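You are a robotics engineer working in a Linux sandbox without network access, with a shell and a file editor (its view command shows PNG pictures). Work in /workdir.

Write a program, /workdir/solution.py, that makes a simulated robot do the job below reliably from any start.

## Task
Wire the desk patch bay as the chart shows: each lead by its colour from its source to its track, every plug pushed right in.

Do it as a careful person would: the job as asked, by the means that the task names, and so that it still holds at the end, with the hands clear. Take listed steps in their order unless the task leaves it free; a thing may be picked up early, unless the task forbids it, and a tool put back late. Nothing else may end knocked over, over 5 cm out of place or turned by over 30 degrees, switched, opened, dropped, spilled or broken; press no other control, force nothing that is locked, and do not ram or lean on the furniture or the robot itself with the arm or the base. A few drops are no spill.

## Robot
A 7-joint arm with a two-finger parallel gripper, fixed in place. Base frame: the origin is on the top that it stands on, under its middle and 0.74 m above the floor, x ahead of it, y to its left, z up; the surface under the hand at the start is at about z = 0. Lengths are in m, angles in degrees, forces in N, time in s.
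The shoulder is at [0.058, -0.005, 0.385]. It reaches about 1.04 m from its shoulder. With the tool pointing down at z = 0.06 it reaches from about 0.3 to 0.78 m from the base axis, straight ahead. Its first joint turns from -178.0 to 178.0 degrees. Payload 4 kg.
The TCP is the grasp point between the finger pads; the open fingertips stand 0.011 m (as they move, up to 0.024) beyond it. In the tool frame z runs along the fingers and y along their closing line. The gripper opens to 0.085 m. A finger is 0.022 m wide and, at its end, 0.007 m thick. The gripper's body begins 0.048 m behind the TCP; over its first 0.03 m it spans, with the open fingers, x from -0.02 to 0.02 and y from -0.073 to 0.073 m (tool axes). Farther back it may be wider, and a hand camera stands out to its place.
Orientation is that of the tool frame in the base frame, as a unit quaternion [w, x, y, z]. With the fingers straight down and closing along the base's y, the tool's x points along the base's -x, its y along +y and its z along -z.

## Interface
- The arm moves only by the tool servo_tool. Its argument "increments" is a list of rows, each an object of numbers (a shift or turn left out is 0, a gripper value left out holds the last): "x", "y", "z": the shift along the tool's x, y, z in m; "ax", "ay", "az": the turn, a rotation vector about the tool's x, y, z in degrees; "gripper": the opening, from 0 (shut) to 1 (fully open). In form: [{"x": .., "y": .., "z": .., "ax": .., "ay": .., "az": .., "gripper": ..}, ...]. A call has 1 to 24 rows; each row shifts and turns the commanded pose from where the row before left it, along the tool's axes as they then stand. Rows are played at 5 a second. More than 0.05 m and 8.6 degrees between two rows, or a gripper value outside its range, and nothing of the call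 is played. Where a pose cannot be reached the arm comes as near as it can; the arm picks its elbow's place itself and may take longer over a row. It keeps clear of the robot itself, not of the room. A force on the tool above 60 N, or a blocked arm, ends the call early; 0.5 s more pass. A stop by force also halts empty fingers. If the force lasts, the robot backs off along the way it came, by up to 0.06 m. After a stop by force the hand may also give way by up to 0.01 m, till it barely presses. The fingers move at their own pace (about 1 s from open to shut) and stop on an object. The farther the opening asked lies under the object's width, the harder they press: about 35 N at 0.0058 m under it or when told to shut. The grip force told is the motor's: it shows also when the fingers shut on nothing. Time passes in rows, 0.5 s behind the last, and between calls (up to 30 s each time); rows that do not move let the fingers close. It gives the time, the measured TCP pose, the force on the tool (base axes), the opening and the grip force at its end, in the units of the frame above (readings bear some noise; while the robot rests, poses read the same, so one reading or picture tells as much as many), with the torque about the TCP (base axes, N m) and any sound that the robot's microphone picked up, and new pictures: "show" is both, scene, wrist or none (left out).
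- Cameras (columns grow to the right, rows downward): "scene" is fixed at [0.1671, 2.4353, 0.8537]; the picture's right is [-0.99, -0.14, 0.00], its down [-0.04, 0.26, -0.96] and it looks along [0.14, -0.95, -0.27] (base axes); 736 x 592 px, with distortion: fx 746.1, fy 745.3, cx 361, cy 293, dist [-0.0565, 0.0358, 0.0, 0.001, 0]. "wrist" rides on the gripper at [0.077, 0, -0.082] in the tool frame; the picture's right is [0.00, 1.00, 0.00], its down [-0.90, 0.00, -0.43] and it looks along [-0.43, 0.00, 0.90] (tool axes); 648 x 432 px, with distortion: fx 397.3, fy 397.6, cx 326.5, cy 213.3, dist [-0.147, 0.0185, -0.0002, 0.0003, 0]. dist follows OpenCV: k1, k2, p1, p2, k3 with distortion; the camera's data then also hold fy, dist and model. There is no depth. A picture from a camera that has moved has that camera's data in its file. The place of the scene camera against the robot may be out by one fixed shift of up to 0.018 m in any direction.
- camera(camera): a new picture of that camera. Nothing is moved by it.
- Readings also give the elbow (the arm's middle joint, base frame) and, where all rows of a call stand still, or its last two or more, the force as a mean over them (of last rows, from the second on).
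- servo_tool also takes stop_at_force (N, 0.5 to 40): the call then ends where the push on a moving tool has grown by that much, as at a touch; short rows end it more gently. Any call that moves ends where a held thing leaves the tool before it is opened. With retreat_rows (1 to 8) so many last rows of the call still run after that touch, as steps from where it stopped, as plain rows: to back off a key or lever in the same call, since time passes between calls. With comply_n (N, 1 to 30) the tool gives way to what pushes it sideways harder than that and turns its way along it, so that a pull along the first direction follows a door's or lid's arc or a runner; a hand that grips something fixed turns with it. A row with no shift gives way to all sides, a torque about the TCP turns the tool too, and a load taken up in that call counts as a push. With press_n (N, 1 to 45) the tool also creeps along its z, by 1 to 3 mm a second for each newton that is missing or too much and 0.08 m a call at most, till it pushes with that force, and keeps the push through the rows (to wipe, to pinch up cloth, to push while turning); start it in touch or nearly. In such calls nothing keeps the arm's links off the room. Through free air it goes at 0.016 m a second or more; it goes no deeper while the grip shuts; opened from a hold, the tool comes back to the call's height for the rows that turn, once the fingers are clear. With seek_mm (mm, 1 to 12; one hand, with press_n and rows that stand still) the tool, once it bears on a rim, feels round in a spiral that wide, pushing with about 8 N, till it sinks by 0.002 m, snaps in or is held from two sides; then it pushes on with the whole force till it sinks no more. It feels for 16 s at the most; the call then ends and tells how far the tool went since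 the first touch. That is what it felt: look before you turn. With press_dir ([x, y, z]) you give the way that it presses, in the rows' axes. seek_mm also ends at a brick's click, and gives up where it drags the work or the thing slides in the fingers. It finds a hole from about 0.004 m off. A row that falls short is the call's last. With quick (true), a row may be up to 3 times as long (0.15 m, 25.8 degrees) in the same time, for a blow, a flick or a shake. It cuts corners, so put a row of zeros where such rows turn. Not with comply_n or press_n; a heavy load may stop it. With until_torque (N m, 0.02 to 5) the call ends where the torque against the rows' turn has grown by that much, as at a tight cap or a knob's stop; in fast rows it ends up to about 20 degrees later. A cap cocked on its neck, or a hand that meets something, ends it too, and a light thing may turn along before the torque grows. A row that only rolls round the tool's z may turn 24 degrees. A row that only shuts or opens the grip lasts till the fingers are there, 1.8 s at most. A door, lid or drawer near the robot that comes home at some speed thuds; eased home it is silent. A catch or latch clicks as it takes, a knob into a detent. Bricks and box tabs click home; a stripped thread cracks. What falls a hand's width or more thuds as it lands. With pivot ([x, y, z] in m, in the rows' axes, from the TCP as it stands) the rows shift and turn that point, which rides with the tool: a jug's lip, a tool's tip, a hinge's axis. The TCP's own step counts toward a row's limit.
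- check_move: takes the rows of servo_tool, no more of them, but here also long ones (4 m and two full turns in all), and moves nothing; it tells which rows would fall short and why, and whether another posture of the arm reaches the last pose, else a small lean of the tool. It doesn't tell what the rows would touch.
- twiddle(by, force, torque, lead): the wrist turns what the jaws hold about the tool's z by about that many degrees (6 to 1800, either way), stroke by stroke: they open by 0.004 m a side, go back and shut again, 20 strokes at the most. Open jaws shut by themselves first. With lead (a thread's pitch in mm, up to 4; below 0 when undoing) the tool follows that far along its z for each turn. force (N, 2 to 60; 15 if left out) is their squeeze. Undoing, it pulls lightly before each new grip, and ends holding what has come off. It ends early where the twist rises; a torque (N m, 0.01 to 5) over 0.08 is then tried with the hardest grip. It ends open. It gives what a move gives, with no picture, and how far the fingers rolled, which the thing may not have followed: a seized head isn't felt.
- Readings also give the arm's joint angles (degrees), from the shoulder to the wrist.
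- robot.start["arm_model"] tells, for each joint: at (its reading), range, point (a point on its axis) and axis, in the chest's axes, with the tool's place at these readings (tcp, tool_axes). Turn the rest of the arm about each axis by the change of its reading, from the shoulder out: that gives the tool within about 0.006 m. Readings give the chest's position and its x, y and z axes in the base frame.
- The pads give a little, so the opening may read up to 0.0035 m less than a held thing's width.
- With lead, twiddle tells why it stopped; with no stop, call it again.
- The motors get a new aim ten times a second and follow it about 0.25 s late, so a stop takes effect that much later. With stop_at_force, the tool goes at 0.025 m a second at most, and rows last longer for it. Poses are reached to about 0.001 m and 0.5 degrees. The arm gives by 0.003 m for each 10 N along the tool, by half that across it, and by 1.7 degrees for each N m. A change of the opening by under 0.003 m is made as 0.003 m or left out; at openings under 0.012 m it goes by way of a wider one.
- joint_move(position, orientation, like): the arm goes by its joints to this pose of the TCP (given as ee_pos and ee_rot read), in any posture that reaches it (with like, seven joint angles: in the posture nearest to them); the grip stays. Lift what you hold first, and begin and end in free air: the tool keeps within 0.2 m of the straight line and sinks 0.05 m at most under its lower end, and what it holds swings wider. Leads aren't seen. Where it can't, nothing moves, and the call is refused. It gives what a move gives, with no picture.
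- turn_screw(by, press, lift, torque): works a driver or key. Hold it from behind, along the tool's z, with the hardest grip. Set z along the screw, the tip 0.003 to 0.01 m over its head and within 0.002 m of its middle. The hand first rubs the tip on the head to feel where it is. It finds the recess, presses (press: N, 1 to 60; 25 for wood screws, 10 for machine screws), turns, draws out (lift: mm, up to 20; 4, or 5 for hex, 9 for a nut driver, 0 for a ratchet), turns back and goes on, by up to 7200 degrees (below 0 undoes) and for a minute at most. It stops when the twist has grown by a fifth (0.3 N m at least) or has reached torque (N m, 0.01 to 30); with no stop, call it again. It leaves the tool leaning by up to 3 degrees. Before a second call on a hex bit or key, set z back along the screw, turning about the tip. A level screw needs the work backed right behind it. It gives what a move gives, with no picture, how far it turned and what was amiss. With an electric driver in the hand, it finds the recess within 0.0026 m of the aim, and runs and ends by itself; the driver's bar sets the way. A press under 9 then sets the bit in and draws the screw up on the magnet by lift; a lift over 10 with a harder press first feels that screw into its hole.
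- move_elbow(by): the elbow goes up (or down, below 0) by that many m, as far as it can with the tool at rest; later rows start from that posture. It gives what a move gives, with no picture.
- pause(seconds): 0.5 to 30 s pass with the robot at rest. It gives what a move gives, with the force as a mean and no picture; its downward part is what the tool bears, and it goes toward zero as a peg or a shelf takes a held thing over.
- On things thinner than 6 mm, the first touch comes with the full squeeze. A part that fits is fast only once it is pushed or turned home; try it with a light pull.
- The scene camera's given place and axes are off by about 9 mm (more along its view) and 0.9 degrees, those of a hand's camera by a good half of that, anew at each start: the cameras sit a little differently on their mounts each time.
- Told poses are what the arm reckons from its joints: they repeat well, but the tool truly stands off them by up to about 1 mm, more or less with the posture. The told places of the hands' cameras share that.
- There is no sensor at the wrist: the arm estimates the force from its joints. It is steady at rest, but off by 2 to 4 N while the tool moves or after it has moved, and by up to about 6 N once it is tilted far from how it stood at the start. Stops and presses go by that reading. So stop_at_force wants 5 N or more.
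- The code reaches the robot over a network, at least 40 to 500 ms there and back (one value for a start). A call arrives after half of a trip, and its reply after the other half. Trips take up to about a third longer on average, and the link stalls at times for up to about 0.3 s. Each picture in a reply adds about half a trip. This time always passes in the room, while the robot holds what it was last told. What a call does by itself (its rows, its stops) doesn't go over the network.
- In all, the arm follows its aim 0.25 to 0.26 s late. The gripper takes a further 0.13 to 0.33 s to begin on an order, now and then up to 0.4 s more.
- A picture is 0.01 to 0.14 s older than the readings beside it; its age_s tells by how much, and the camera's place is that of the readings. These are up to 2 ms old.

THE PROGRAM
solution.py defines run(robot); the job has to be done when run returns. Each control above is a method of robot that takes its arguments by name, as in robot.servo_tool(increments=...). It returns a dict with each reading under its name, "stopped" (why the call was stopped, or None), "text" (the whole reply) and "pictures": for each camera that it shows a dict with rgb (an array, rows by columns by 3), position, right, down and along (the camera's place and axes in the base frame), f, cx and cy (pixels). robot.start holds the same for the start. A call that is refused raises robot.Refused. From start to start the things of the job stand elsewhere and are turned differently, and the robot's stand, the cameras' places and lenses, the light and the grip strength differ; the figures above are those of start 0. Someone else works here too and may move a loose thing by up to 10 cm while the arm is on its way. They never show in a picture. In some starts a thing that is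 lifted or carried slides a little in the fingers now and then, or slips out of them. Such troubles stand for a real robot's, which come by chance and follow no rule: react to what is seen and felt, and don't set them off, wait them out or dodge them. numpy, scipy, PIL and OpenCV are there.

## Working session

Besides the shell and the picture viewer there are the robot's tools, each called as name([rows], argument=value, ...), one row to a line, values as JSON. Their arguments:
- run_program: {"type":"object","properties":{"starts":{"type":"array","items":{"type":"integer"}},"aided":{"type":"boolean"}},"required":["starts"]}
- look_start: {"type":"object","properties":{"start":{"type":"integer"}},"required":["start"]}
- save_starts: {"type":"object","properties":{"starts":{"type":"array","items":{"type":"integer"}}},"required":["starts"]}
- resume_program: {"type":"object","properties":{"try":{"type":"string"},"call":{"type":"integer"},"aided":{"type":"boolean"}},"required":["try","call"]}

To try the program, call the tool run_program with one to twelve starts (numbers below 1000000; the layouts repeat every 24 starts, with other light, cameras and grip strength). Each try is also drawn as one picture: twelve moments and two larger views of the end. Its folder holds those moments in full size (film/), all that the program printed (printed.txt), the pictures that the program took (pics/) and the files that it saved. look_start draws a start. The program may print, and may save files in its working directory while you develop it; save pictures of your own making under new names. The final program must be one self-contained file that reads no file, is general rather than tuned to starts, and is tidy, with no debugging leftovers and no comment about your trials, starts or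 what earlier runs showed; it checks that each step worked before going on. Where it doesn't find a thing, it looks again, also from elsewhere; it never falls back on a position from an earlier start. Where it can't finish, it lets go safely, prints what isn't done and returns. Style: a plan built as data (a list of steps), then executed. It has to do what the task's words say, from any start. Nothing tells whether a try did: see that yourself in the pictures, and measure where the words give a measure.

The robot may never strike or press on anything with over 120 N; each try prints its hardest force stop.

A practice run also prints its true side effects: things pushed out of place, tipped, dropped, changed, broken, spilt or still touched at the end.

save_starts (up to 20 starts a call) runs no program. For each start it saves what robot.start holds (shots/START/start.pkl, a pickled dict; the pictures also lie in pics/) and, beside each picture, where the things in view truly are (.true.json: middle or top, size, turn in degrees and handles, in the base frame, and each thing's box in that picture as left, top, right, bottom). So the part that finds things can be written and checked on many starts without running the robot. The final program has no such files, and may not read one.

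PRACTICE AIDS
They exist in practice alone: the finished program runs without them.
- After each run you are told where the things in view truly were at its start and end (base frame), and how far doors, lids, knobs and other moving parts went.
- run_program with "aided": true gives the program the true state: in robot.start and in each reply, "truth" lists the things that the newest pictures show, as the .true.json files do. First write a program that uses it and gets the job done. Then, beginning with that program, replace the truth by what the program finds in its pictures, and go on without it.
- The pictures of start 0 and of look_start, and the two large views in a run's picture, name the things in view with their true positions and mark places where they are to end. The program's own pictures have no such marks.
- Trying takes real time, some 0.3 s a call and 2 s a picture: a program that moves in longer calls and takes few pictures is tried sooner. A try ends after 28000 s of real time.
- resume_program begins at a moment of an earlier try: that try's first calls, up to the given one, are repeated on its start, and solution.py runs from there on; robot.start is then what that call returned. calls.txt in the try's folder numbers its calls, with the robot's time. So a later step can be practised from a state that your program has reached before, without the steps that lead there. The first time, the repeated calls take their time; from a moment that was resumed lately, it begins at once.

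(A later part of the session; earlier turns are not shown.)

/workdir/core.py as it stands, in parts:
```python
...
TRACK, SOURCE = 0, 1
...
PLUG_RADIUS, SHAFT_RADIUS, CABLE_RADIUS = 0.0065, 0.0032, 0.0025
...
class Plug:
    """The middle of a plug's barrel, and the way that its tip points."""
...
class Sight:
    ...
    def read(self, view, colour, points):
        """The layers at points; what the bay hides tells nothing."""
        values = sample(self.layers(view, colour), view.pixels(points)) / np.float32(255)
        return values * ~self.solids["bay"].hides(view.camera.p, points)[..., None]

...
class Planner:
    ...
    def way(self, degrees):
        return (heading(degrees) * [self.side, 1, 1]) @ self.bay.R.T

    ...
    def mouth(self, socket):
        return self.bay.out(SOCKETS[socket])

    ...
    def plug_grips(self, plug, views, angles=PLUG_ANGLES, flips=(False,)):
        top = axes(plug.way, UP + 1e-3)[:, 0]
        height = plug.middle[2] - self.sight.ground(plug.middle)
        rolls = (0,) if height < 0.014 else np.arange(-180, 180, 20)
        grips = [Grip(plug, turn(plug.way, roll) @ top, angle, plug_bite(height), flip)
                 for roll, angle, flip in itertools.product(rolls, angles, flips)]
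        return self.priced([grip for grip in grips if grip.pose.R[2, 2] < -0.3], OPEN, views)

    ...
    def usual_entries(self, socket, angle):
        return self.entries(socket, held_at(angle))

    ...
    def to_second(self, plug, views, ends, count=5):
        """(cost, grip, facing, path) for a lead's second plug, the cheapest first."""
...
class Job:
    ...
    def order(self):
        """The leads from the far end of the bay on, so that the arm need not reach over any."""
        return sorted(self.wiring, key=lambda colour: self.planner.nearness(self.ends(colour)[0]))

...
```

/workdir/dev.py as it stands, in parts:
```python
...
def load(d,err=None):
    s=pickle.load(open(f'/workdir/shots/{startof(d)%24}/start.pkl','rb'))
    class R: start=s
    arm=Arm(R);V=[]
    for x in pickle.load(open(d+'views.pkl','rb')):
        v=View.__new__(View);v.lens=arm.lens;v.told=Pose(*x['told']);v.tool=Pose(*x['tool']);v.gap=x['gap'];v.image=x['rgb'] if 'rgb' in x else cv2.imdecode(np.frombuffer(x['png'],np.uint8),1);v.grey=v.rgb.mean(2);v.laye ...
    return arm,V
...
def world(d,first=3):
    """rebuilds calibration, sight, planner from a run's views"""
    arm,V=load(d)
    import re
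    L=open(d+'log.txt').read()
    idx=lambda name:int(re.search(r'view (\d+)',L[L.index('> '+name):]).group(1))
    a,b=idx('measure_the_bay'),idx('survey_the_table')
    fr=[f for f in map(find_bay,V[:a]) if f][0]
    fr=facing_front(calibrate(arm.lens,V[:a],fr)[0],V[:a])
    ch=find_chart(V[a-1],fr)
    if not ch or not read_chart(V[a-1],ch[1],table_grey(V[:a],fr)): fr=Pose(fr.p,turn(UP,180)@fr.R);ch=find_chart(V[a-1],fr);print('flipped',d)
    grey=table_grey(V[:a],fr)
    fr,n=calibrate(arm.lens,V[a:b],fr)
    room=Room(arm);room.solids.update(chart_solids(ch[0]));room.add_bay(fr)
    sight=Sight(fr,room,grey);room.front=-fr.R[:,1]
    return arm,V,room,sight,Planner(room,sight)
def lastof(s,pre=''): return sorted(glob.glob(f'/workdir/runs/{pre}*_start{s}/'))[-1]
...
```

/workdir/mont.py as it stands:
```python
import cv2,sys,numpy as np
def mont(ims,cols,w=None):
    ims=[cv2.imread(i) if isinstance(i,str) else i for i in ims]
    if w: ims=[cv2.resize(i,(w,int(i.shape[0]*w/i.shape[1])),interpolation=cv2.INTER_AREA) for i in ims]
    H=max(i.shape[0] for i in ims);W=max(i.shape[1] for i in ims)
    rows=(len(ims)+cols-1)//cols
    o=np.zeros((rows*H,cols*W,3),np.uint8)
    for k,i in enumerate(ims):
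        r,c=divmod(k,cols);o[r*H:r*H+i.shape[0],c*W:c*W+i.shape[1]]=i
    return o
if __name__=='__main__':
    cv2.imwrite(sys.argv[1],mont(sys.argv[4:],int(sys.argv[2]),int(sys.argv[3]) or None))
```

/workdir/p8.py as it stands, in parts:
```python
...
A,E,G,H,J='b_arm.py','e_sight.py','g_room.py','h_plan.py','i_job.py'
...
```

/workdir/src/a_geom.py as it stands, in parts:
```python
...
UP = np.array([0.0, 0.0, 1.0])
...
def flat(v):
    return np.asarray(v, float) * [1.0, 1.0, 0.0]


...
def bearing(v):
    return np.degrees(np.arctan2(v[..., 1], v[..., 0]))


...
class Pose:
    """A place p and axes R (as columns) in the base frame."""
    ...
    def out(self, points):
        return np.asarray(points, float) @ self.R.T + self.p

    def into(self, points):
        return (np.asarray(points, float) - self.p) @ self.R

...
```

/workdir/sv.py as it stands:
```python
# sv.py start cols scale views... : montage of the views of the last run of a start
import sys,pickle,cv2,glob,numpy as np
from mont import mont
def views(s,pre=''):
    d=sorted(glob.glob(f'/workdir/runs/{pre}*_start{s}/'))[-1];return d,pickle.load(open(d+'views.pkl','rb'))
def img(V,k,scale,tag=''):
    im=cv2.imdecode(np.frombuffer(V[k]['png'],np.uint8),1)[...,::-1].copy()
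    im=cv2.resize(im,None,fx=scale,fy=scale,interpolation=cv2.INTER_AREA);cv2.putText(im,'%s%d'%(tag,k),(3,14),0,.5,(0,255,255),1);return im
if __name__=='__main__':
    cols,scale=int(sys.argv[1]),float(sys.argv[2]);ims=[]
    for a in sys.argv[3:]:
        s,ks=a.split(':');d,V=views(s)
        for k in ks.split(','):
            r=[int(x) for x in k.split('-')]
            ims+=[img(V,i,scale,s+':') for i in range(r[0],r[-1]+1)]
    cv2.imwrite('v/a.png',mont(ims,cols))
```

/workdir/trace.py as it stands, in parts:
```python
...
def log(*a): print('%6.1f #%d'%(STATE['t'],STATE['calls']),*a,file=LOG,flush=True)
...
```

```bash
cd /workdir; cat > rs.py <<'E'
# rests: plan vs outcome
import sys,re,glob
for d in sorted(glob.glob('runs/%s_start*/log.txt'%sys.argv[1])):
    L=open(d).read().split('\n');last=None;order=[]
    for l in L:
        m=re.search(r'> first_end (\w+)',l)
        if m:
            c=m[1]
            if c not in order: order.append(c)
        m=re.search(r'to first None (.*) [\d.]+s',l)
        if m: last=(c,m[1])
        m=re.search(r'found (\w+) (.* r\d+ D\d+)',l)
        if m and last and m[1]==last[0]:
            print(d.split('/')[1][9:],['S1','T2','S3','T4','S5','T5'][order.index(c)],c,last[1][:48],m[2]);last=None
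E
python3 rs.py 035 | sort -k2,2
```

```text
0 S1 yellow [(1.8, 275, 260, 126), (2.0, 275, 260, 126), (2. (-0.146 -0.165 0.008 h289) r209 D249
1 S1 white [(1.8, 265, 245, 127), (1.9, 275, 250, 127), (2. (0.003 -0.079 0.021 h350) r133 D303
10 S1 white [(1.8, 265, 250, 127), (1.8, 275, 255, 127), (2. (-0.042 -0.149 0.012 h317) r183 D279
2 S1 white [(1.9, 275, 260, 126), (1.9, 265, 250, 126), (2. (-0.058 -0.187 0.012 h302) r219 D273
7 S1 yellow [(1.7, 275, 260, 128), (1.7, 265, 250, 128), (1. (-0.033 -0.156 0.009 h318) r192 D281
8 S1 yellow [(2.6, 275, 255, 126), (2.7, 285, 260, 126), (2. (-0.026 -0.147 0.010 h320) r185 D284
0 S3 blue [(10.7, 285, 270, 126), (10.8, 285, 270, 126), ( (0.125 -0.148 0.021 h271) r206 D299
1 S3 green [(15.8, 285, 265, 127), (15.9, 275, 260, 127), ( (0.118 -0.129 0.011 h335) r186 D300
10 S3 green [(3.2, 275, 260, 128), (3.6, 275, 260, 128), (3. (0.055 -0.166 0.011 h310) r200 D278
2 S3 green [(15.8, 285, 265, 126), (16.3, 275, 260, 126), ( (0.137 -0.107 0.010 h347) r179 D309
7 S3 blue [(11.4, 285, 270, 129), (11.7, 275, 260, 129), ( (0.155 -0.080 0.007 h356) r172 D319
8 S3 blue [(7.6, 285, 270, 126), (7.7, 275, 260, 126), (7. (0.169 -0.094 0.012 h345) r192 D318
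0 S5 orange [(14.7, 275, 260, 127), (14.9, 265, 250, 127), ( (0.173 -0.077 0.024 h352) r120 D295 (0.140 -0.071 0.046 h164) r105 D281
1 S5 red [(15.2, 275, 260, 128), (15.3, 285, 270, 128), ( (0.167 -0.182 0.009 h305) r218 D282
10 S5 red [(3.5, 285, 270, 129), (3.9, 285, 270, 129), (4. (0.177 -0.173 0.008 h313) r212 D285
2 S5 red [(12.8, 285, 270, 129), (12.9, 285, 270, 129), ( (0.122 -0.095 0.050 h237) r127 D270 (0.130 -0.100 0.014 h242) r132 D274
7 S5 orange [(5.5, 275, 260, 126), (5.8, 275, 260, 126), (6. (0.240 -0.079 0.013 h345) r163 D317
8 S5 orange [(10.9, 285, 280, 127), (11.0, 285, 280, 127), ( (0.167 -0.076 0.029 h341) r118 D293 (0.155 -0.072 0.020 h346) r109 D288
0 T2 red [(13.8, 245, 230, 126), (14.1, 235, 220, 126), ( (-0.174 -0.201 0.008 h197) r225 D228
1 T2 orange [(3.2, 255, 245, 128), (3.4, 245, 230, 128), (3. (-0.083 -0.246 0.008 h229) r222 D254
10 T2 orange [(6.8, 245, 230, 125), (6.8, 235, 220, 125), (7. (-0.043 -0.094 0.029 h311) r65 D252
2 T2 orange [(5.8, 245, 230, 127), (5.8, 235, 220, 127), (5. (-0.173 -0.172 0.012 h174) r204 D223
7 T2 red [(6.4, 245, 230, 126), (6.4, 255, 230, 126), (6. (-0.194 -0.159 0.007 h184) r212 D216
8 T2 red [(4.5, 255, 230, 127), (4.7, 245, 230, 127), (4. (-0.182 -0.176 0.009 h194) r213 D222
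0 T4 green [(10.0, 265, 210, 162), (10.1, 255, 205, 162), ( (-0.040 -0.239 0.007 h220) r235 D241
1 T4 blue [(5.3, 265, 240, 126), (5.8, 255, 240, 126), (6. (0.063 -0.260 0.009 h244) r227 D267
10 T4 blue [(2.0, 245, 225, 126), (2.4, 255, 230, 126), (2. (-0.036 -0.243 0.011 h214) r236 D242
2 T4 blue [(2.4, 245, 230, 128), (2.6, 255, 240, 128), (3. (0.024 -0.099 0.031 h166) r82 D234
7 T4 green [(1.6, 245, 230, 127), (1.7, 255, 240, 127), (2. (0.063 -0.124 0.044 h324) r92 D264
8 T4 green [(2.6, 245, 210, 126), (2.9, 255, 240, 126), (3. (-0.062 -0.189 0.007 h200) r206 D229
0 T5 white [(7.8, 255, 240, 127), (8.4, 255, 240, 162), (8. (0.071 -0.272 0.011 h244) r245 D258
1 T5 yellow [(2.3, 255, 250, 128), (2.5, 245, 250, 128), (2. (0.116 -0.147 0.011 h243) r114 D267
10 T5 yellow [(3.1, 245, 200, 126), (3.5, 245, 200, 161), (3. (-0.030 -0.214 0.008 h214) r235 D230
2 T5 yellow [(7.3, 245, 205, 125), (7.6, 265, 270, 125), (7. (0.016 -0.243 0.008 h229) r235 D243
7 T5 white [(18.4, 245, 205, 122), (19.6, 225, 205, 122), ( (-0.033 -0.078 0.033 h176) r159 D196
8 T5 white [(17.3, 255, 265, 162), (17.7, 255, 265, 162), ( (0.043 -0.255 0.012 h227) r235 D251
```

```bash
cd /workdir; cat > t35.py <<'E'
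# why is a second plug infeasible
from dev import *
import sys,re
deg=lambda s,v:round(bearing(v@s.bay.R*[s.side,1,1])%360)
def second_states(d):
    L=open(d+'log.txt').read();out={}
    for m in re.finditer(r'#(\d+) > second_end (\w+)',L):
        if m[2] not in out and os.path.exists(d+'state%s.pkl'%m[1]): out[m[2]]=int(m[1])
    return out
def load_state(w,d,n):
    arm,V,room,sight,pl=w
    S=pickle.load(open(d+'state%d.pkl'%n,'rb'))
    arm.pose=Pose(*S['pose']);arm.gap=S['gap'];arm.angles=S['angles'];room.pegs=dict(S['pegs']);room.tethers=S['tethers'];room.cords=S['cords'];pl.taken=S['taken'];pl.known.clear()
    return S
def ends_of(pl,S,c): return tuple(sorted(zip((TRACK,SOURCE),S['wiring'][c]),key=pl.nearness,reverse=True))
def at(pl,a,D,h,r=.22): return Plug(flat(pl.mouth(a))+pl.way(np.float64(D))*r+UP*PLUG_RADIUS,pl.way(np.float64(h)))
if __name__=='__main__':
  for s in sys.argv[1:]:
    d=lastof(s,'035');w=world(d);arm,V,room,sight,pl=w
    print('start',s,'shoulder',np.round(pl.bay.into(arm.joints.shoulder)*[pl.side,1,1],2))
    for k,(c,n) in enumerate(second_states(d).items()):
        S=load_state(w,d,n);a,b=ends_of(pl,S,c)
        E=pl.usual_entries(b,40)
        print(c,a,b,'entries',' '.join('%d:%s'%(f,'%.0f'%E[f] if E[f]<50 else '-') for f in range(0,360,30)))
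        sk=-25 if a[0]==TRACK else 30
        o=[]
        for D in range(210,311,20):
            p=at(pl,a,D,D+sk);G=pl.plug_grips(p,());P=pl.to_second(p,(),(a,b),1)
            o.append('%d: g%s %s'%(D,'%.1f/%d'%(G[0].cost,G[0].angle) if G else '-','T%.0f f%d'%(P[0][0],deg(pl,P[0][2])) if P else 'X'))
        print('    ',' | '.join(o),flush=True)
E
(python3 t35.py 0 7 > o1.txt 2>&1 &) ; timeout 560 python3 t35.py 1 2 > o2.txt 2>&1; sleep 20; cat o1.txt o2.txt
```

```text
start 0 shoulder [ 0.42 -0.21  0.34]
yellow (1, 1) (0, 0) entries 0:- 30:- 60:0 90:0 120:0 150:0 180:1 210:0 240:0 270:0 300:- 330:-
     210: g0.1/55 T1 f90 | 230: g0.2/55 T1 f90 | 250: g0.7/55 T2 f90 | 270: g0.4/55 T1 f90 | 290: g0.7/55 T2 f90 | 310: g- X
red (0, 2) (1, 0) entries 0:- 30:- 60:8 90:8 120:- 150:- 180:7 210:- 240:- 270:4 300:- 330:-
     210: g0.6/55 T10 f260 | 230: g1.2/55 T10 f265 | 250: g0.1/55 T11 f260 | 270: g0.0/55 T10 f265 | 290: g0.0/55 T10 f260 | 310: g0.2/55 T10 f265
blue (1, 3) (0, 1) entries 0:- 30:- 60:- 90:8 120:- 150:- 180:5 210:- 240:- 270:8 300:- 330:-
     210: g- X | 230: g- X | 250: g8.6/55 T18 f95 | 270: g4.4/55 T14 f95 | 290: g1.8/55 T11 f95 | 310: g- X
green (0, 4) (1, 2) entries 0:13 30:- 60:- 90:7 120:- 150:- 180:6 210:- 240:- 270:0 300:- 330:-
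     210: g- X | 230: g0.0/55 X | 250: g0.6/55 X | 270: g0.1/55 T2 f270 | 290: g0.0/55 T2 f270 | 310: g0.1/55 T3 f270
orange (1, 5) (0, 3) entries 0:- 30:- 60:- 90:11 120:- 150:- 180:- 210:- 240:- 270:11 300:- 330:-
     210: g- X | 230: g- X | 250: g9.3/55 T25 f100 | 270: g5.3/55 T20 f100 | 290: g6.0/45 T21 f100 | 310: g7.1/55 T23 f100
white (0, 5) (1, 4) entries 0:- 30:- 60:- 90:8 120:- 150:- 180:3 210:- 240:- 270:1 300:- 330:-
     210: g- X | 230: g0.7/55 T14 f260 | 250: g1.9/55 X | 270: g1.6/50 T6 f260 | 290: g0.3/50 T4 f260 | 310: g0.2/55 T4 f260
start 7 shoulder [ 0.44 -0.16  0.34]
yellow (1, 1) (0, 0) entries 0:- 30:- 60:0 90:0 120:0 150:0 180:1 210:0 240:0 270:0 300:- 330:-
     210: g0.1/55 T1 f90 | 230: g0.2/55 T1 f90 | 250: g0.7/55 T2 f90 | 270: g0.4/55 T1 f90 | 290: g0.7/55 T2 f90 | 310: g- X
red (0, 2) (1, 0) entries 0:- 30:- 60:10 90:10 120:- 150:- 180:7 210:- 240:- 270:0 300:- 330:-
     210: g0.7/55 T9 f260 | 230: g0.0/55 T7 f265 | 250: g0.0/55 X | 270: g0.0/55 T10 f275 | 290: g0.0/55 T6 f270 | 310: g0.1/55 T8 f265
blue (1, 3) (0, 1) entries 0:- 30:- 60:- 90:8 120:- 150:- 180:6 210:- 240:- 270:9 300:- 330:-
     210: g- X | 230: g- X | 250: g8.4/55 T19 f100 | 270: g3.8/55 T15 f100 | 290: g0.7/55 T12 f100 | 310: g- X
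green (0, 4) (1, 2) entries 0:16 30:- 60:- 90:5 120:- 150:- 180:1 210:- 240:- 270:0 300:- 330:-
     210: g- X | 230: g0.0/55 X | 250: g0.1/55 X | 270: g0.1/55 T2 f265 | 290: g0.1/55 T2 f270 | 310: g0.1/55 T3 f270
orange (1, 5) (0, 3) entries 0:- 30:- 60:- 90:4 120:- 150:- 180:- 210:- 240:- 270:17 300:- 330:-
     210: g- X | 230: g- X | 250: g8.1/55 T14 f85 | 270: g2.4/55 T7 f85 | 290: g0.5/55 T5 f85 | 310: g0.5/55 T5 f85
white (0, 5) (1, 4) entries 0:- 30:- 60:- 90:15 120:- 150:- 180:- 210:- 240:- 270:1 300:- 330:-
     210: g- X | 230: g6.7/50 X | 250: g1.3/30 T18 f270 | 270: g0.6/35 T10 f270 | 290: g0.4/45 T7 f270 | 310: g0.3/50 T6 f270
start 1 shoulder [ 0.48 -0.27  0.34]
white (1, 4) (0, 5) entries 0:- 30:- 60:0 90:0 120:0 150:0 180:0 210:0 240:0 270:- 300:- 330:-
     210: g- X | 230: g- X | 250: g- X | 270: g2.2/55 T3 f90 | 290: g0.8/55 T2 f90 | 310: g- X
orange (0, 3) (1, 5) entries 0:- 30:- 60:1 90:0 120:- 150:- 180:1 210:- 240:- 270:- 300:- 330:-
     210: g1.0/55 T10 f65 | 230: g0.8/55 T5 f245 | 250: g3.7/50 T7 f245 | 270: g0.6/55 T9 f245 | 290: g2.4/55 T8 f245 | 310: g1.8/50 X
green (1, 2) (0, 4) entries 0:- 30:- 60:13 90:11 120:- 150:- 180:8 210:- 240:- 270:9 300:- 330:-
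     210: g- X | 230: g18.1/55 T34 f75 | 250: g14.5/55 T30 f75 | 270: g11.6/55 T26 f75 | 290: g9.0/55 T23 f75 | 310: g- X
blue (0, 1) (1, 3) entries 0:- 30:- 60:- 90:11 120:- 150:- 180:6 210:- 240:- 270:1 300:- 330:-
     210: g- X | 230: g0.0/55 X | 250: g1.0/55 T5 f270 | 270: g2.4/40 T9 f265 | 290: g0.3/45 T8 f265 | 310: g0.2/55 T5 f260
red (1, 0) (0, 2) entries 0:19 30:- 60:- 90:13 120:- 150:- 180:5 210:- 240:- 270:9 300:- 330:-
     210: g- X | 230: g- X | 250: g12.9/55 T28 f110 | 270: g4.8/55 T19 f110 | 290: g1.9/55 T17 f110 | 310: g0.6/55 T16 f110
yellow (0, 0) (1, 1) entries 0:- 30:- 60:- 90:16 120:- 150:- 180:8 210:- 240:- 270:5 300:- 330:-
     210: g- X | 230: g0.1/55 X | 250: g1.0/35 T14 f270 | 270: g0.4/40 T14 f270 | 290: g0.1/55 T11 f260 | 310: g3.8/55 T14 f260
start 2 shoulder [ 0.38 -0.26  0.34]
white (1, 4) (0, 5) entries 0:- 30:0 60:0 90:0 120:0 150:0 180:0 210:0 240:0 270:0 300:- 330:-
     210: g0.1/55 T1 f90 | 230: g1.2/55 T2 f90 | 250: g2.6/55 T3 f90 | 270: g3.4/55 T5 f90 | 290: g0.8/55 T2 f90 | 310: g- X
orange (0, 3) (1, 5) entries 0:- 30:5 60:7 90:6 120:- 150:- 180:4 210:- 240:- 270:1 300:- 330:-
     210: g1.7/55 T10 f260 | 230: g2.0/55 T8 f260 | 250: g0.9/55 T9 f260 | 270: g0.7/40 T6 f265 | 290: g0.3/45 T6 f265 | 310: g0.2/55 T7 f260
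green (1, 2) (0, 4) entries 0:19 30:- 60:- 90:12 120:- 150:- 180:6 210:- 240:- 270:10 300:- 330:-
     210: g- X | 230: g- X | 250: g11.6/55 T27 f100 | 270: g8.9/55 T24 f100 | 290: g1.4/55 T17 f100 | 310: g- X
blue (0, 1) (1, 3) entries 0:5 30:- 60:- 90:5 120:- 150:- 180:1 210:- 240:- 270:1 300:- 330:-
     210: g- X | 230: g3.3/50 X | 250: g7.2/30 T18 f260 | 270: g2.9/30 T13 f260 | 290: g0.2/50 T4 f260 | 310: g0.2/55 T4 f260
red (1, 0) (0, 2) entries 0:- 30:- 60:- 90:1 120:- 150:- 180:1 210:- 240:- 270:0 300:- 330:-
     210: g- X | 230: g- X | 250: g4.8/55 T6 f95 | 270: g9.1/55 T11 f95 | 290: g6.9/55 T9 f95 | 310: g0.9/55 T3 f95
yellow (0, 0) (1, 1) entries 0:- 30:- 60:- 90:0 120:- 150:- 180:1 210:- 240:- 270:0 300:- 330:-
     210: g- X | 230: g4.9/35 X | 250: g5.2/35 T16 f270 | 270: g0.4/40 T6 f270 | 290: g0.2/50 T3 f270 | 310: g0.3/55 T3 f270
```

```bash
cd /workdir; cat src/e_sight.py; sed -n 95,214p src/a_geom.py
```

```text
# ---------------------------------------------------------------- plugs and cables in pictures

# Distances along a plug, from the middle of its barrel toward its tip.
TIP, BARREL, BOOT = 0.0485, 0.0145, -0.0245
PLUG_RADIUS, SHAFT_RADIUS, CABLE_RADIUS = 0.0065, 0.0032, 0.0025
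SHAFT = 0.03
# Points round the barrel of a plug that is home, from its socket's mouth.
STANDING = np.array([heading(degrees) * PLUG_RADIUS + UP * z
                     for degrees in range(0, 360, 45) for z in (0.0, TIP + BARREL - SHAFT)])


class Plug:
    """The middle of a plug's barrel, and the way that its tip points."""

    def __init__(self, middle, way, score=1.0):
        self.middle, self.way, self.score = np.asarray(middle, float), unit(way), score

    def at(self, along):
        return self.middle + np.multiply.outer(along, self.way)

    def moved(self, pose):
        return Plug(pose.out(self.middle), pose.R @ self.way, self.score)


def ramp(x, low, high):
    return np.clip((x - low) / (high - low), 0.0, 1.0)


def table_grey(views, bay):
    """The table's colour round the bay: the measure for white and for brightness."""
    grid = level_grid(bay, np.arange(-0.4, 0.4, 0.01), np.arange(-0.2, 0.15, 0.01), -BAY_HEIGHT)
    rgb = np.concatenate([sample(view.rgb, view.pixels(grid))[view.lens.holds(view.pixels(grid))]
                          for view in views])
    value = rgb.max(1)
    return np.median(rgb[value > 0.6 * np.percentile(value, 75)], 0).astype(np.float32)


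class Sight:
    """Finds plugs and cables by their colour in any number of views."""

    # Spots of a plug's outline, as (along, across).
    INSIDE = list(itertools.product((-0.012, -0.006, 0.0, 0.006, 0.0125), (-0.005, 0.0, 0.005)))
    BESIDE = list(itertools.product((-0.01, 0.0, 0.01), (-0.0083, 0.0083)))
    AHEAD = [(0.0175, -0.003), (0.0175, 0.003), (0.027, -0.005), (0.027, 0.005)]
    ON_BOOT = [(-0.018, -0.0015), (-0.018, 0.0015), (-0.021, 0.0)]
    ON_CABLE = list(itertools.product((-0.029, -0.036), (-0.0025, 0.0, 0.0025)))
    SPOTS = np.array(INSIDE + BESIDE + AHEAD + ON_BOOT + ON_CABLE)
    PARTS = np.cumsum([len(INSIDE), len(BESIDE), len(AHEAD), len(ON_BOOT)])

    def __init__(self, bay, room, grey):
        self.bay, self.solids, self.pegs, self.grey = bay, room.solids, room.pegs, grey
        self.random = np.random.default_rng(0)
        rise = np.linspace(-1, 1, 160)
        self.ways = heading(np.arange(160) * 137.5) * np.sqrt(1 - rise ** 2)[:, None] + np.outer(rise, UP)

    def shadow(self, view, things):
        """A mask of the pixels that these convex sets of points cover."""
        mask = np.zeros(view.grey.shape, np.uint8)
        for points in things:
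            pixels = view.pixels(points)
            pixels = pixels[pixels[:, 0] > -1e3]
            if len(pixels) > 2:
                cv2.fillConvexPoly(mask, cv2.convexHull(np.int32(pixels)), 1)
        return cv2.dilate(mask, np.ones((5, 5), np.uint8))

    def layers(self, view, colour):
        """By pixel, as bytes: how well it has the colour, how dark it is, whether it tells anything."""
        if colour not in view.layers:
            rgb = cv2.GaussianBlur(view.rgb, (0, 0), 0.6) / self.grey
            hue, strength, value = cv2.split(cv2.cvtColor(rgb, cv2.COLOR_RGB2HSV))
            plain = np.float32((strength < 0.2) & (value > 0.5) & (value < 1.45))
            lighter = (value * (cv2.blur(plain, (71, 71)) + 0.02)
                       / (cv2.blur(plain * value, (71, 71)) + 0.02))
            hidden = [self.solids["chart"].edges(0.03)]
            if colour in HUES:
                tint = (ramp(np.abs(wrap(hue - HUES[colour])), *((14, 8) if HUES[colour] < 90 else (40, 25)))
                        * ramp(strength, *((0.25, 0.65) if HUES[colour] < 90 else (0.18, 0.5))) * ramp(value, 0.04, 0.1))
            elif colour == "white":
                tint = ramp(lighter, 1.1, 1.45) * ramp(strength, 0.35, 0.25)
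                hidden += [Box((-0.15, y, 0), (0.15, y + 0.016, 0), self.bay).edges(0.03)
                           for y in (-0.062, 0.046)]
                hidden += list(self.bay.out(SOCKETS.reshape(-1, 1, 3) + RING * heading(np.arange(0.0, 360.0, 45.0))))
            else:
                tint = (ramp(lighter, 1.35, 1.25) * ramp(strength, 0.25, 0.18)
                        * ramp(value, 0.25, 0.4))
            hidden += [view.tool.out(box.edges(0.012)) for box in hand_boxes(view.gap)[:8]]
            hidden += [peg[0] + STANDING for peg in self.pegs.values()]
            valid = 255 - 255 * self.shadow(view, hidden)
            layers = np.dstack([tint, ramp(lighter, 0.75, 0.45), np.ones_like(tint)])
            view.layers[colour] = np.uint8(layers * valid[..., None])
        return view.layers[colour]

    def read(self, view, colour, points):
        """The layers at points; what the bay hides tells nothing."""
        values = sample(self.layers(view, colour), view.pixels(points)) / np.float32(255)
        return values * ~self.solids["bay"].hides(view.camera.p, points)[..., None]

    def scores(self, views, colour, middles, ways):
        """How well plugs at these places and ways match the views, from 0 to about 1."""
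        total, weight = 0.0, 0.15
        for view in views:
            across = np.cross(ways, unit(middles - view.camera.p))
            side_on = ramp(np.linalg.norm(across, axis=1), 0.3, 0.75)
            points = (middles[:, None] + self.SPOTS[:, :1] * ways[:, None]
                      + self.SPOTS[:, 1:] * unit(across)[:, None])
            values = sample(self.layers(view, colour), view.pixels(points)) / np.float32(255)
            inside, beside, ahead, boot, cable = np.split(values, self.PARTS, 1)
            seen = inside[..., 2].mean(1) * ~self.solids["bay"].hides(view.camera.p, middles)
            barrel = inside[..., 0].sum(1) / np.maximum(inside[..., 2].sum(1), 1.0)
            ends = (boot[..., 1].mean(1) + cable[..., 0].reshape(-1, 2, 3).max(2).mean(1)
                    + 1 - ahead[..., 0].mean(1) - boot[..., 0].mean(1)) / 3
            match = (barrel * (1 - 0.8 * beside[..., 0].mean(1))
                     * (side_on * (0.2 + 0.8 * ends) + (1 - side_on) * 0.6))
            total, weight = total + seen * match, weight + seen
        return total / weight

    def ground(self, points):
        return BAY_HEIGHT * (self.solids["bay"].distance(flat(points) + UP * 0.01) < 0)

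    def refine(self, views, colour, plug, lying=False):
        """The best match near a plug, free in space or touching the table."""
        middle, way = plug.middle, plug.way
        for spread in 0.003 * 0.7 ** np.arange(7):
            middles = middle + self.random.normal(0, spread, (250, 3))
            ways = unit(way + self.random.normal(0, spread * 60, (250, 3)))
            if lying:
                slope = np.maximum(-ways[:, 2], 0.0)
                ways[:, 2] = -slope
                middles[:, 2] = np.maximum(PLUG_RADIUS + slope * (TIP - SHAFT), SHAFT_RADIUS + slope * (TIP - 0.003))
            scores = self.scores(views, colour, middles, unit(ways)) + 0.08 * lying * ways[:, 2]
            best = np.argsort(-scores)[:20]
            middle, way = middles[best].mean(0), unit(ways[best].mean(0))
        return Plug(middle, way, scores[best].mean())

    def settle(self, views, colour, plug):
        """A refined plug, taken to touch the table unless the views say otherwise."""
        free = self.refine(views, colour, plug)
        if free.at(TIP)[2] > 0.03:
            return free
        lying = self.refine(views, colour, free, lying=True)
        level = self.refine(views, colour, Plug(plug.middle, flat(plug.way) + 1e-3), lying=True)
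        lying = max(lying, level, key=lambda plug: plug.score)
        return lying if lying.score > 0.8 * free.score + 0.14 * (free.score > 0.7) else free

    def shows(self, view, colour, plug):
        return self.scores([view], colour, plug.middle[None], plug.way[None])[0] > 0.33

    def seeds(self, views, colour):
        """Places in space where the colour is as thick as a barrel."""
        heights = np.arange(PLUG_RADIUS, 0.2, 0.004)
        ball = np.concatenate([np.eye(3), -np.eye(3)]) * 0.004
        seeds = []
        for view in views:
            depth = cv2.distanceTransform(np.uint8(self.layers(view, colour)[..., 0] > 127), cv2.DIST_L2, 5)
            depth = cv2.GaussianBlur(depth, (0, 0), 1.5)
            peaks = np.argwhere((depth > 1.2) & (depth == ndimage.maximum_filter(depth, 9)))
            for row, column in peaks:
                places = view.on_level([column, row], heights[:, None])
                radius = depth[row, column] * view.camera.into(places)[:, 2] / view.lens.focal[0]
                places = places[(radius > 0.0033) & (radius < 0.009)]
                if len(places):
                    values = sum(self.read(other, colour, places[:, None] + ball).mean(1) for other in views)
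                    fill = values[:, 0] / (values[:, 2] + 0.15) - places[:, 2] / 2
                    seeds.append((fill.max(), places[fill.argmax()]))
        kept = []
        for fill, place in sorted(seeds, key=lambda seed: -seed[0]):
            if fill > 0.35 and all(np.linalg.norm(place - other) > 0.007 for other in kept):
                kept.append(place)
        return kept[:40]

    def plugs(self, views, colour, wanted=lambda place: True):
        """The plugs of a colour, the best match first."""
        guesses = []
        for seed in filter(wanted, self.seeds(views, colour)):
            ways = np.repeat(self.ways, 5, 0)
            middles = seed + ways * np.tile(np.linspace(-0.008, 0.008, 5), len(self.ways))[:, None]
            scores = self.scores(views, colour, middles, ways)
            for along in (TIP, BOOT):
                ends = middles + ways * along
                scores -= 20 * np.maximum(self.ground(ends) - 0.004 - ends[:, 2], 0)
            guesses.append(Plug(middles[scores.argmax()], ways[scores.argmax()], scores.max()))
        found = []
        for guess in sorted(guesses, key=lambda plug: -plug.score)[:8]:
            if all(np.linalg.norm(guess.middle - plug.middle) > 0.012 for plug in found):
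                found.append(self.settle(views, colour, guess))
        found = [plug for plug in found if plug.score > 0.42 and wanted(plug.middle)]
        return sorted(found, key=lambda plug: -plug.score)[:2]

    def bare(self, views, points, but=()):
        """Whether the bare table, or one of the leads `but`, shows at points in the latest view."""
        bare = np.zeros(points.shape[:-1], bool)
        for view in views:
            values = self.read(view, "table", points)
            free = values[..., 0] > 0.5
            for colour in but:
                free |= ndimage.maximum_filter(self.read(view, colour, points)[..., 0], 5) > 0.4
            bare = np.where(values[..., 2] > 0.99, free, bare)
        return bare

    def cable(self, views, colour):
        """Points of a lead above and round the bay, where most of the views agree."""
        found = [np.zeros((0, 3))]
        for view in views:
            rows, columns = np.nonzero(self.layers(view, colour)[::2, ::2, 0] > 180)
            if len(rows):
                rays = unit(view.rays(2.0 * np.column_stack([columns, rows])))
                points = (view.camera.p + rays * np.arange(0.1, 0.6, 0.003)[:, None, None]).reshape(-1, 3)
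                inside = Box((-0.33, -0.25, -BAY_HEIGHT), (0.33, 0.22, 0.22), self.bay).distance(points) < 0
                found.append(points[inside & (self.solids["bay"].distance(points) > 0)])
        points = np.concatenate(found)
        if len(points):
            values = np.array([self.read(view, colour, points) for view in views])
            agree = np.sum(values[..., 0] > 0.4, 0)
            points = points[(agree >= 3) & (agree >= np.sum(values[..., 2] > 0.5, 0) - 1)]
        _, first, counts = np.unique(np.floor(points / 0.008), axis=0, return_index=True, return_counts=True)
        return points[first[counts > 2]]

    def pieces(self, views, colour, plugs):
        """Pieces of a cable that lie on the table, as plugs; the score is best at its middle."""
        ticks = np.arange(-0.27, 0.27, 0.0015)
        grid = level_grid(level_frame(flat(plugs[0].middle), 0.0), ticks, ticks, CABLE_RADIUS)
        values = np.array([self.read(view, colour, grid) for view in views])
        seen = values[..., 2] > 0.99
        mask = np.all((values[..., 0] > 0.4) | ~seen, 0) & seen.any(0)
        for plug in plugs:
            mask &= Box((-0.012, -0.012, BOOT), (0.012, 0.012, TIP + 0.01),
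                        Pose(plug.middle, axes(plug.way, UP + 0.01))).distance(grid) > 0
        parts = ndimage.label(ndimage.maximum_filter(mask, 7))[0]
        tails = np.min([np.linalg.norm(grid - plug.at(BOOT - 0.012), axis=2) for plug in plugs], 0) < 0.015
        points = grid[mask & np.isin(parts, parts[tails])]
        if not len(points):
            return []
        tree, pieces = cKDTree(points), []
        for point in points:
            near = points[tree.query_ball_point(point, 0.013)]
            reach = min(np.linalg.norm(point - plug.at(BOOT)) for plug in plugs)
            if len(near) < 25 or reach < 0.025 or any(np.linalg.norm(point - q.middle) < 0.012 for q in pieces):
                continue
            _, spread, ways = np.linalg.svd(near - near.mean(0), full_matrices=False)
            if spread[1] < 0.33 * spread[0] and 0.4 < len(near) / 58 < 1.5:
                pieces.append(Plug(near.mean(0), ways[0], min(reach / 0.12, 1.0)))
        return pieces


def edge_match(view, middles, ways):
    """By plug: how sharply the picture changes at the edges of its barrel, and of its shaft.

    The plugs stand upright in the picture. An edge that runs on beside the tip is not the tip's.
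    """
    if "slopes" not in view.layers:
        image = cv2.GaussianBlur(np.log(view.rgb + 12), (0, 0), 0.8)
        slopes = [np.linalg.norm(np.gradient(image, axis=k), axis=2) for k in (0, 1)]
        view.layers["slopes"] = [np.float32(slope / (slope + 0.14)) for slope in slopes]
    level, steep = view.layers["slopes"]
    across = unit(np.cross(ways, middles - view.camera.p))
    frames = np.stack([ways, across, np.cross(ways, across)], 1)

    def sharp(slope, along, radius, degrees=(-90.0, 90.0)):
        spots = [(a, radius * np.sin(d), radius * np.cos(d))
                 for a, d in itertools.product(np.atleast_1d(along), np.radians(degrees))]
        return sample(slope, view.pixels(middles[:, None] + np.array(spots) @ frames)).mean(1)

    arc = np.linspace(-1, 1, 7)
    barrel = (sharp(level, BOOT, 0.0028, 35 * arc)
              + 3 * sharp(level, (-BARREL, BARREL, TIP - SHAFT), PLUG_RADIUS, 60 * arc)
              + sharp(steep, np.linspace(0.009, 0.018, 7), PLUG_RADIUS))
    tip = (sharp(level, TIP - 0.001, 0.0027, 35 * arc) - 0.7 * sharp(level, TIP - 0.0005, 0.0048)
           + (sharp(steep, TIP - 0.0012, 0.0027) + sharp(steep, TIP - 0.0025, 0.0031)) / 2)
    return barrel, sharp(steep, np.linspace(0.022, 0.044, 7), SHAFT_RADIUS) + tip / 2


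def in_hand(view, held, doubt):
    """The plug between the pads, in the tool's frame; doubt tells how far it may be from held."""
    frame = np.array([held.way, np.cross(held.way, [0.0, 1.0, 0.0]), [0.0, 1.0, 0.0]])
    usual = np.array([0.003, 0.002, 0.001, 0.07, 0.03]) * doubt

    def plugs(v):
        return held.middle + v[:, :3] @ frame, unit(held.way + v[:, 3:] @ frame[1:])

    def scores(v):
        middles, ways = plugs(v)
        match = sum(edge_match(view, view.tool.out(middles), ways @ view.tool.R.T))
        return match - np.log1p((v / usual) ** 2).sum(1) / 20

    best = np.array(list(itertools.product(np.arange(-0.02, 0.02, 0.0004), np.arange(-0.008, 0.0081, 0.002),
                                           [0.0], np.arange(-0.4, 0.41, 0.04), [0.0])))
    random = np.random.default_rng(0)
    for spread in 0.75 ** np.arange(10):
        best = best[np.argsort(-scores(best))[:40]]
        steps = random.normal(0, spread, (600, 5)) * [0.0003, 0.001, 0.0003, 0.02, 0.01]
        best = np.concatenate([best, np.repeat(best, 15, 0) + steps])
    best = best[[scores(best).argmax()]]
    return Plug(*(part[0] for part in plugs(best)), scores(best)[0])


def stands_proud(view, mouth):
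    """How far the plug between the fingers stands out of its socket, by a picture from the side."""
    shifts = level_grid(Pose(mouth, axes(np.cross(UP, view.tool.R[:, 1]), UP)),
                        np.arange(-0.003, SHAFT, 0.0002), np.arange(-0.002, 0.0021, 0.0005)).reshape(-1, 3)
    match = edge_match(view, shifts + UP * (TIP - SHAFT), np.tile(-UP, (len(shifts), 1)))[0]
    return shifts[match.argmax(), 2] - mouth[2]
def stacked(poses):
    return np.array([q.p for q in poses]), np.array([q.R for q in poses])


class Box:
    def __init__(self, low, high, pose=None):
        low, high = np.array(low, float), np.array(high, float)
        self.middle, self.half = (low + high) / 2, np.abs(high - low) / 2
        self.pose = pose or Pose(np.zeros(3), np.eye(3))

    def distance(self, points):
        over = np.abs(self.pose.into(points) - self.middle) - self.half
        return np.linalg.norm(np.maximum(over, 0), axis=-1) + np.minimum(over.max(-1), 0)

    def edges(self, spacing):
        """Points along the twelve edges."""
        ticks = [np.linspace(-1, 1, int(np.ceil(2 * h / spacing)) + 1) for h in self.half]
        grid = np.array(list(itertools.product(*ticks)))
        grid = grid[(np.abs(grid) == 1).sum(1) >= 2]
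        return self.pose.out(self.middle + grid * self.half)

    def hides(self, eye, points):
        """Whether the box lies on the way from eye to each of the points."""
        start = self.pose.into(eye) - self.middle
        way = self.pose.into(points) - self.middle - start
        way = np.where(np.abs(way) < 1e-9, 1e-9, way)
        a, b = (-self.half - start) / way, (self.half - start) / way
        near, far = np.minimum(a, b).max(-1), np.maximum(a, b).min(-1)
        return (near < far) & (far > 0) & (near < 1)


# ---------------------------------------------------------------- pictures

class Lens:
    """The hand camera: its optics, and how it truly sits against its told place."""

    def __init__(self, picture, tool):
        self.focal = np.array([picture["f"], picture.get("fy", picture["f"])], float)
        self.centre = np.array([picture["cx"], picture["cy"]], float)
        self.dist = np.array(picture.get("dist", np.zeros(5)), float)
        self.size = np.array(picture["rgb"].shape[1::-1])
        self.told_mount = tool.inverse() @ self.told(picture)
        self.error = Pose(np.zeros(3), np.eye(3))

    @staticmethod
    def told(picture):
        R = np.column_stack([picture["right"], picture["down"], picture["along"]])
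        return Pose(picture["position"], Rotation.from_matrix(R).as_matrix())

    @property
    def mount(self):
        return self.told_mount @ self.error

    def pixels(self, points):
        """Pixels of points in the camera's frame; those behind or far aside land off the picture."""
        depth = np.maximum(points[..., 2], 1e-4)
        x, y = points[..., 0] / depth, points[..., 1] / depth
        r2 = x * x + y * y
        k1, k2, p1, p2, k3 = self.dist
        gain = 1 + r2 * (k1 + r2 * (k2 + r2 * k3))
        bent = np.stack([x * gain + 2 * p1 * x * y + p2 * (r2 + 2 * x * x),
                         y * gain + p1 * (r2 + 2 * y * y) + 2 * p2 * x * y], -1)
        return np.where(r2[..., None] < 3.0, bent * self.focal + self.centre, -1e3)

    def rays(self, pixels):
        """Directions in the camera's frame, scaled to a depth of one."""
        pixels = np.asarray(pixels, float)
        matrix = np.diag([*self.focal, 1.0])
        matrix[:2, 2] = self.centre
        xy = cv2.undistortPointsIter(pixels.reshape(-1, 1, 2), matrix, self.dist, None, None,
                                     (cv2.TERM_CRITERIA_COUNT, 20, 0)).reshape(pixels.shape)
        return np.concatenate([xy, np.ones_like(xy[..., :1])], -1)

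    def holds(self, pixels, border=0):
        return np.all((pixels >= border) & (pixels <= self.size - 1 - border), -1)


def sample(image, pixels):
    """The image's values at any array of pixels, interpolated."""
    pixels = np.asarray(pixels, np.float32)
    rows = pixels.reshape(-1, pixels.shape[-2] if pixels.ndim > 2 else 1, 2)
    parts = [cv2.remap(image, rows[i:i + 30000], None, cv2.INTER_LINEAR)
             for i in range(0, len(rows), 30000)]
    return np.concatenate(parts).reshape(pixels.shape[:-1] + image.shape[2:])


class View:
    """One picture of the hand camera."""

    def __init__(self, lens, picture, tool, gap):
        self.lens, self.tool, self.gap = lens, tool, gap
        self.told = lens.told(picture)
        self.image = np.array(picture["rgb"], np.uint8)
        self.grey = self.rgb.mean(2)
        self.layers = {}

    @property
    def rgb(self):
        return self.image.astype(np.float32)

    @property
    def camera(self):
        return self.told @ self.lens.error

    def pixels(self, points):
        return self.lens.pixels(self.camera.into(points))

    def rays(self, pixels):
        return self.lens.rays(pixels) @ self.camera.R.T

    def on_level(self, pixels, z):
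        eye, rays = self.camera.p, self.rays(pixels)
        return eye + rays * (z - eye[2]) / np.minimum(rays[..., 2:], -1e-3)


def level_grid(frame, xs, ys, z=0.0):
    """A grid of points in a frame's x-y plane, with rows along y."""
    x, y = np.meshgrid(xs, ys)
    return frame.out(np.stack([x, y, np.full_like(x, z)], -1))
```

```bash
cd /workdir; cat > rs2.py <<'E'
import sys,re,glob
from sv import *
ims=[]
for a in sys.argv[1:]:
    s,c=a.split(':');d,V=views(s);L=open(d+'log.txt').read()
    i=L.index('> second_end '+c);j=L.rindex('> insert',0,i)
    k=int(re.search(r'view (\d+)',L[j:])[1]);m=int(re.search(r'view (\d+)',L[i:])[1])
    ims+=[img(V,x,.5,a+' ') for x in (k-2,k-1,k,m)]
cv2.imwrite('v/a.png',mont(ims,4))
E
python3 rs2.py 10:orange 2:blue 7:green 1:yellow 0:orange 8:orange 7:blue
```

```text
(no output)
```

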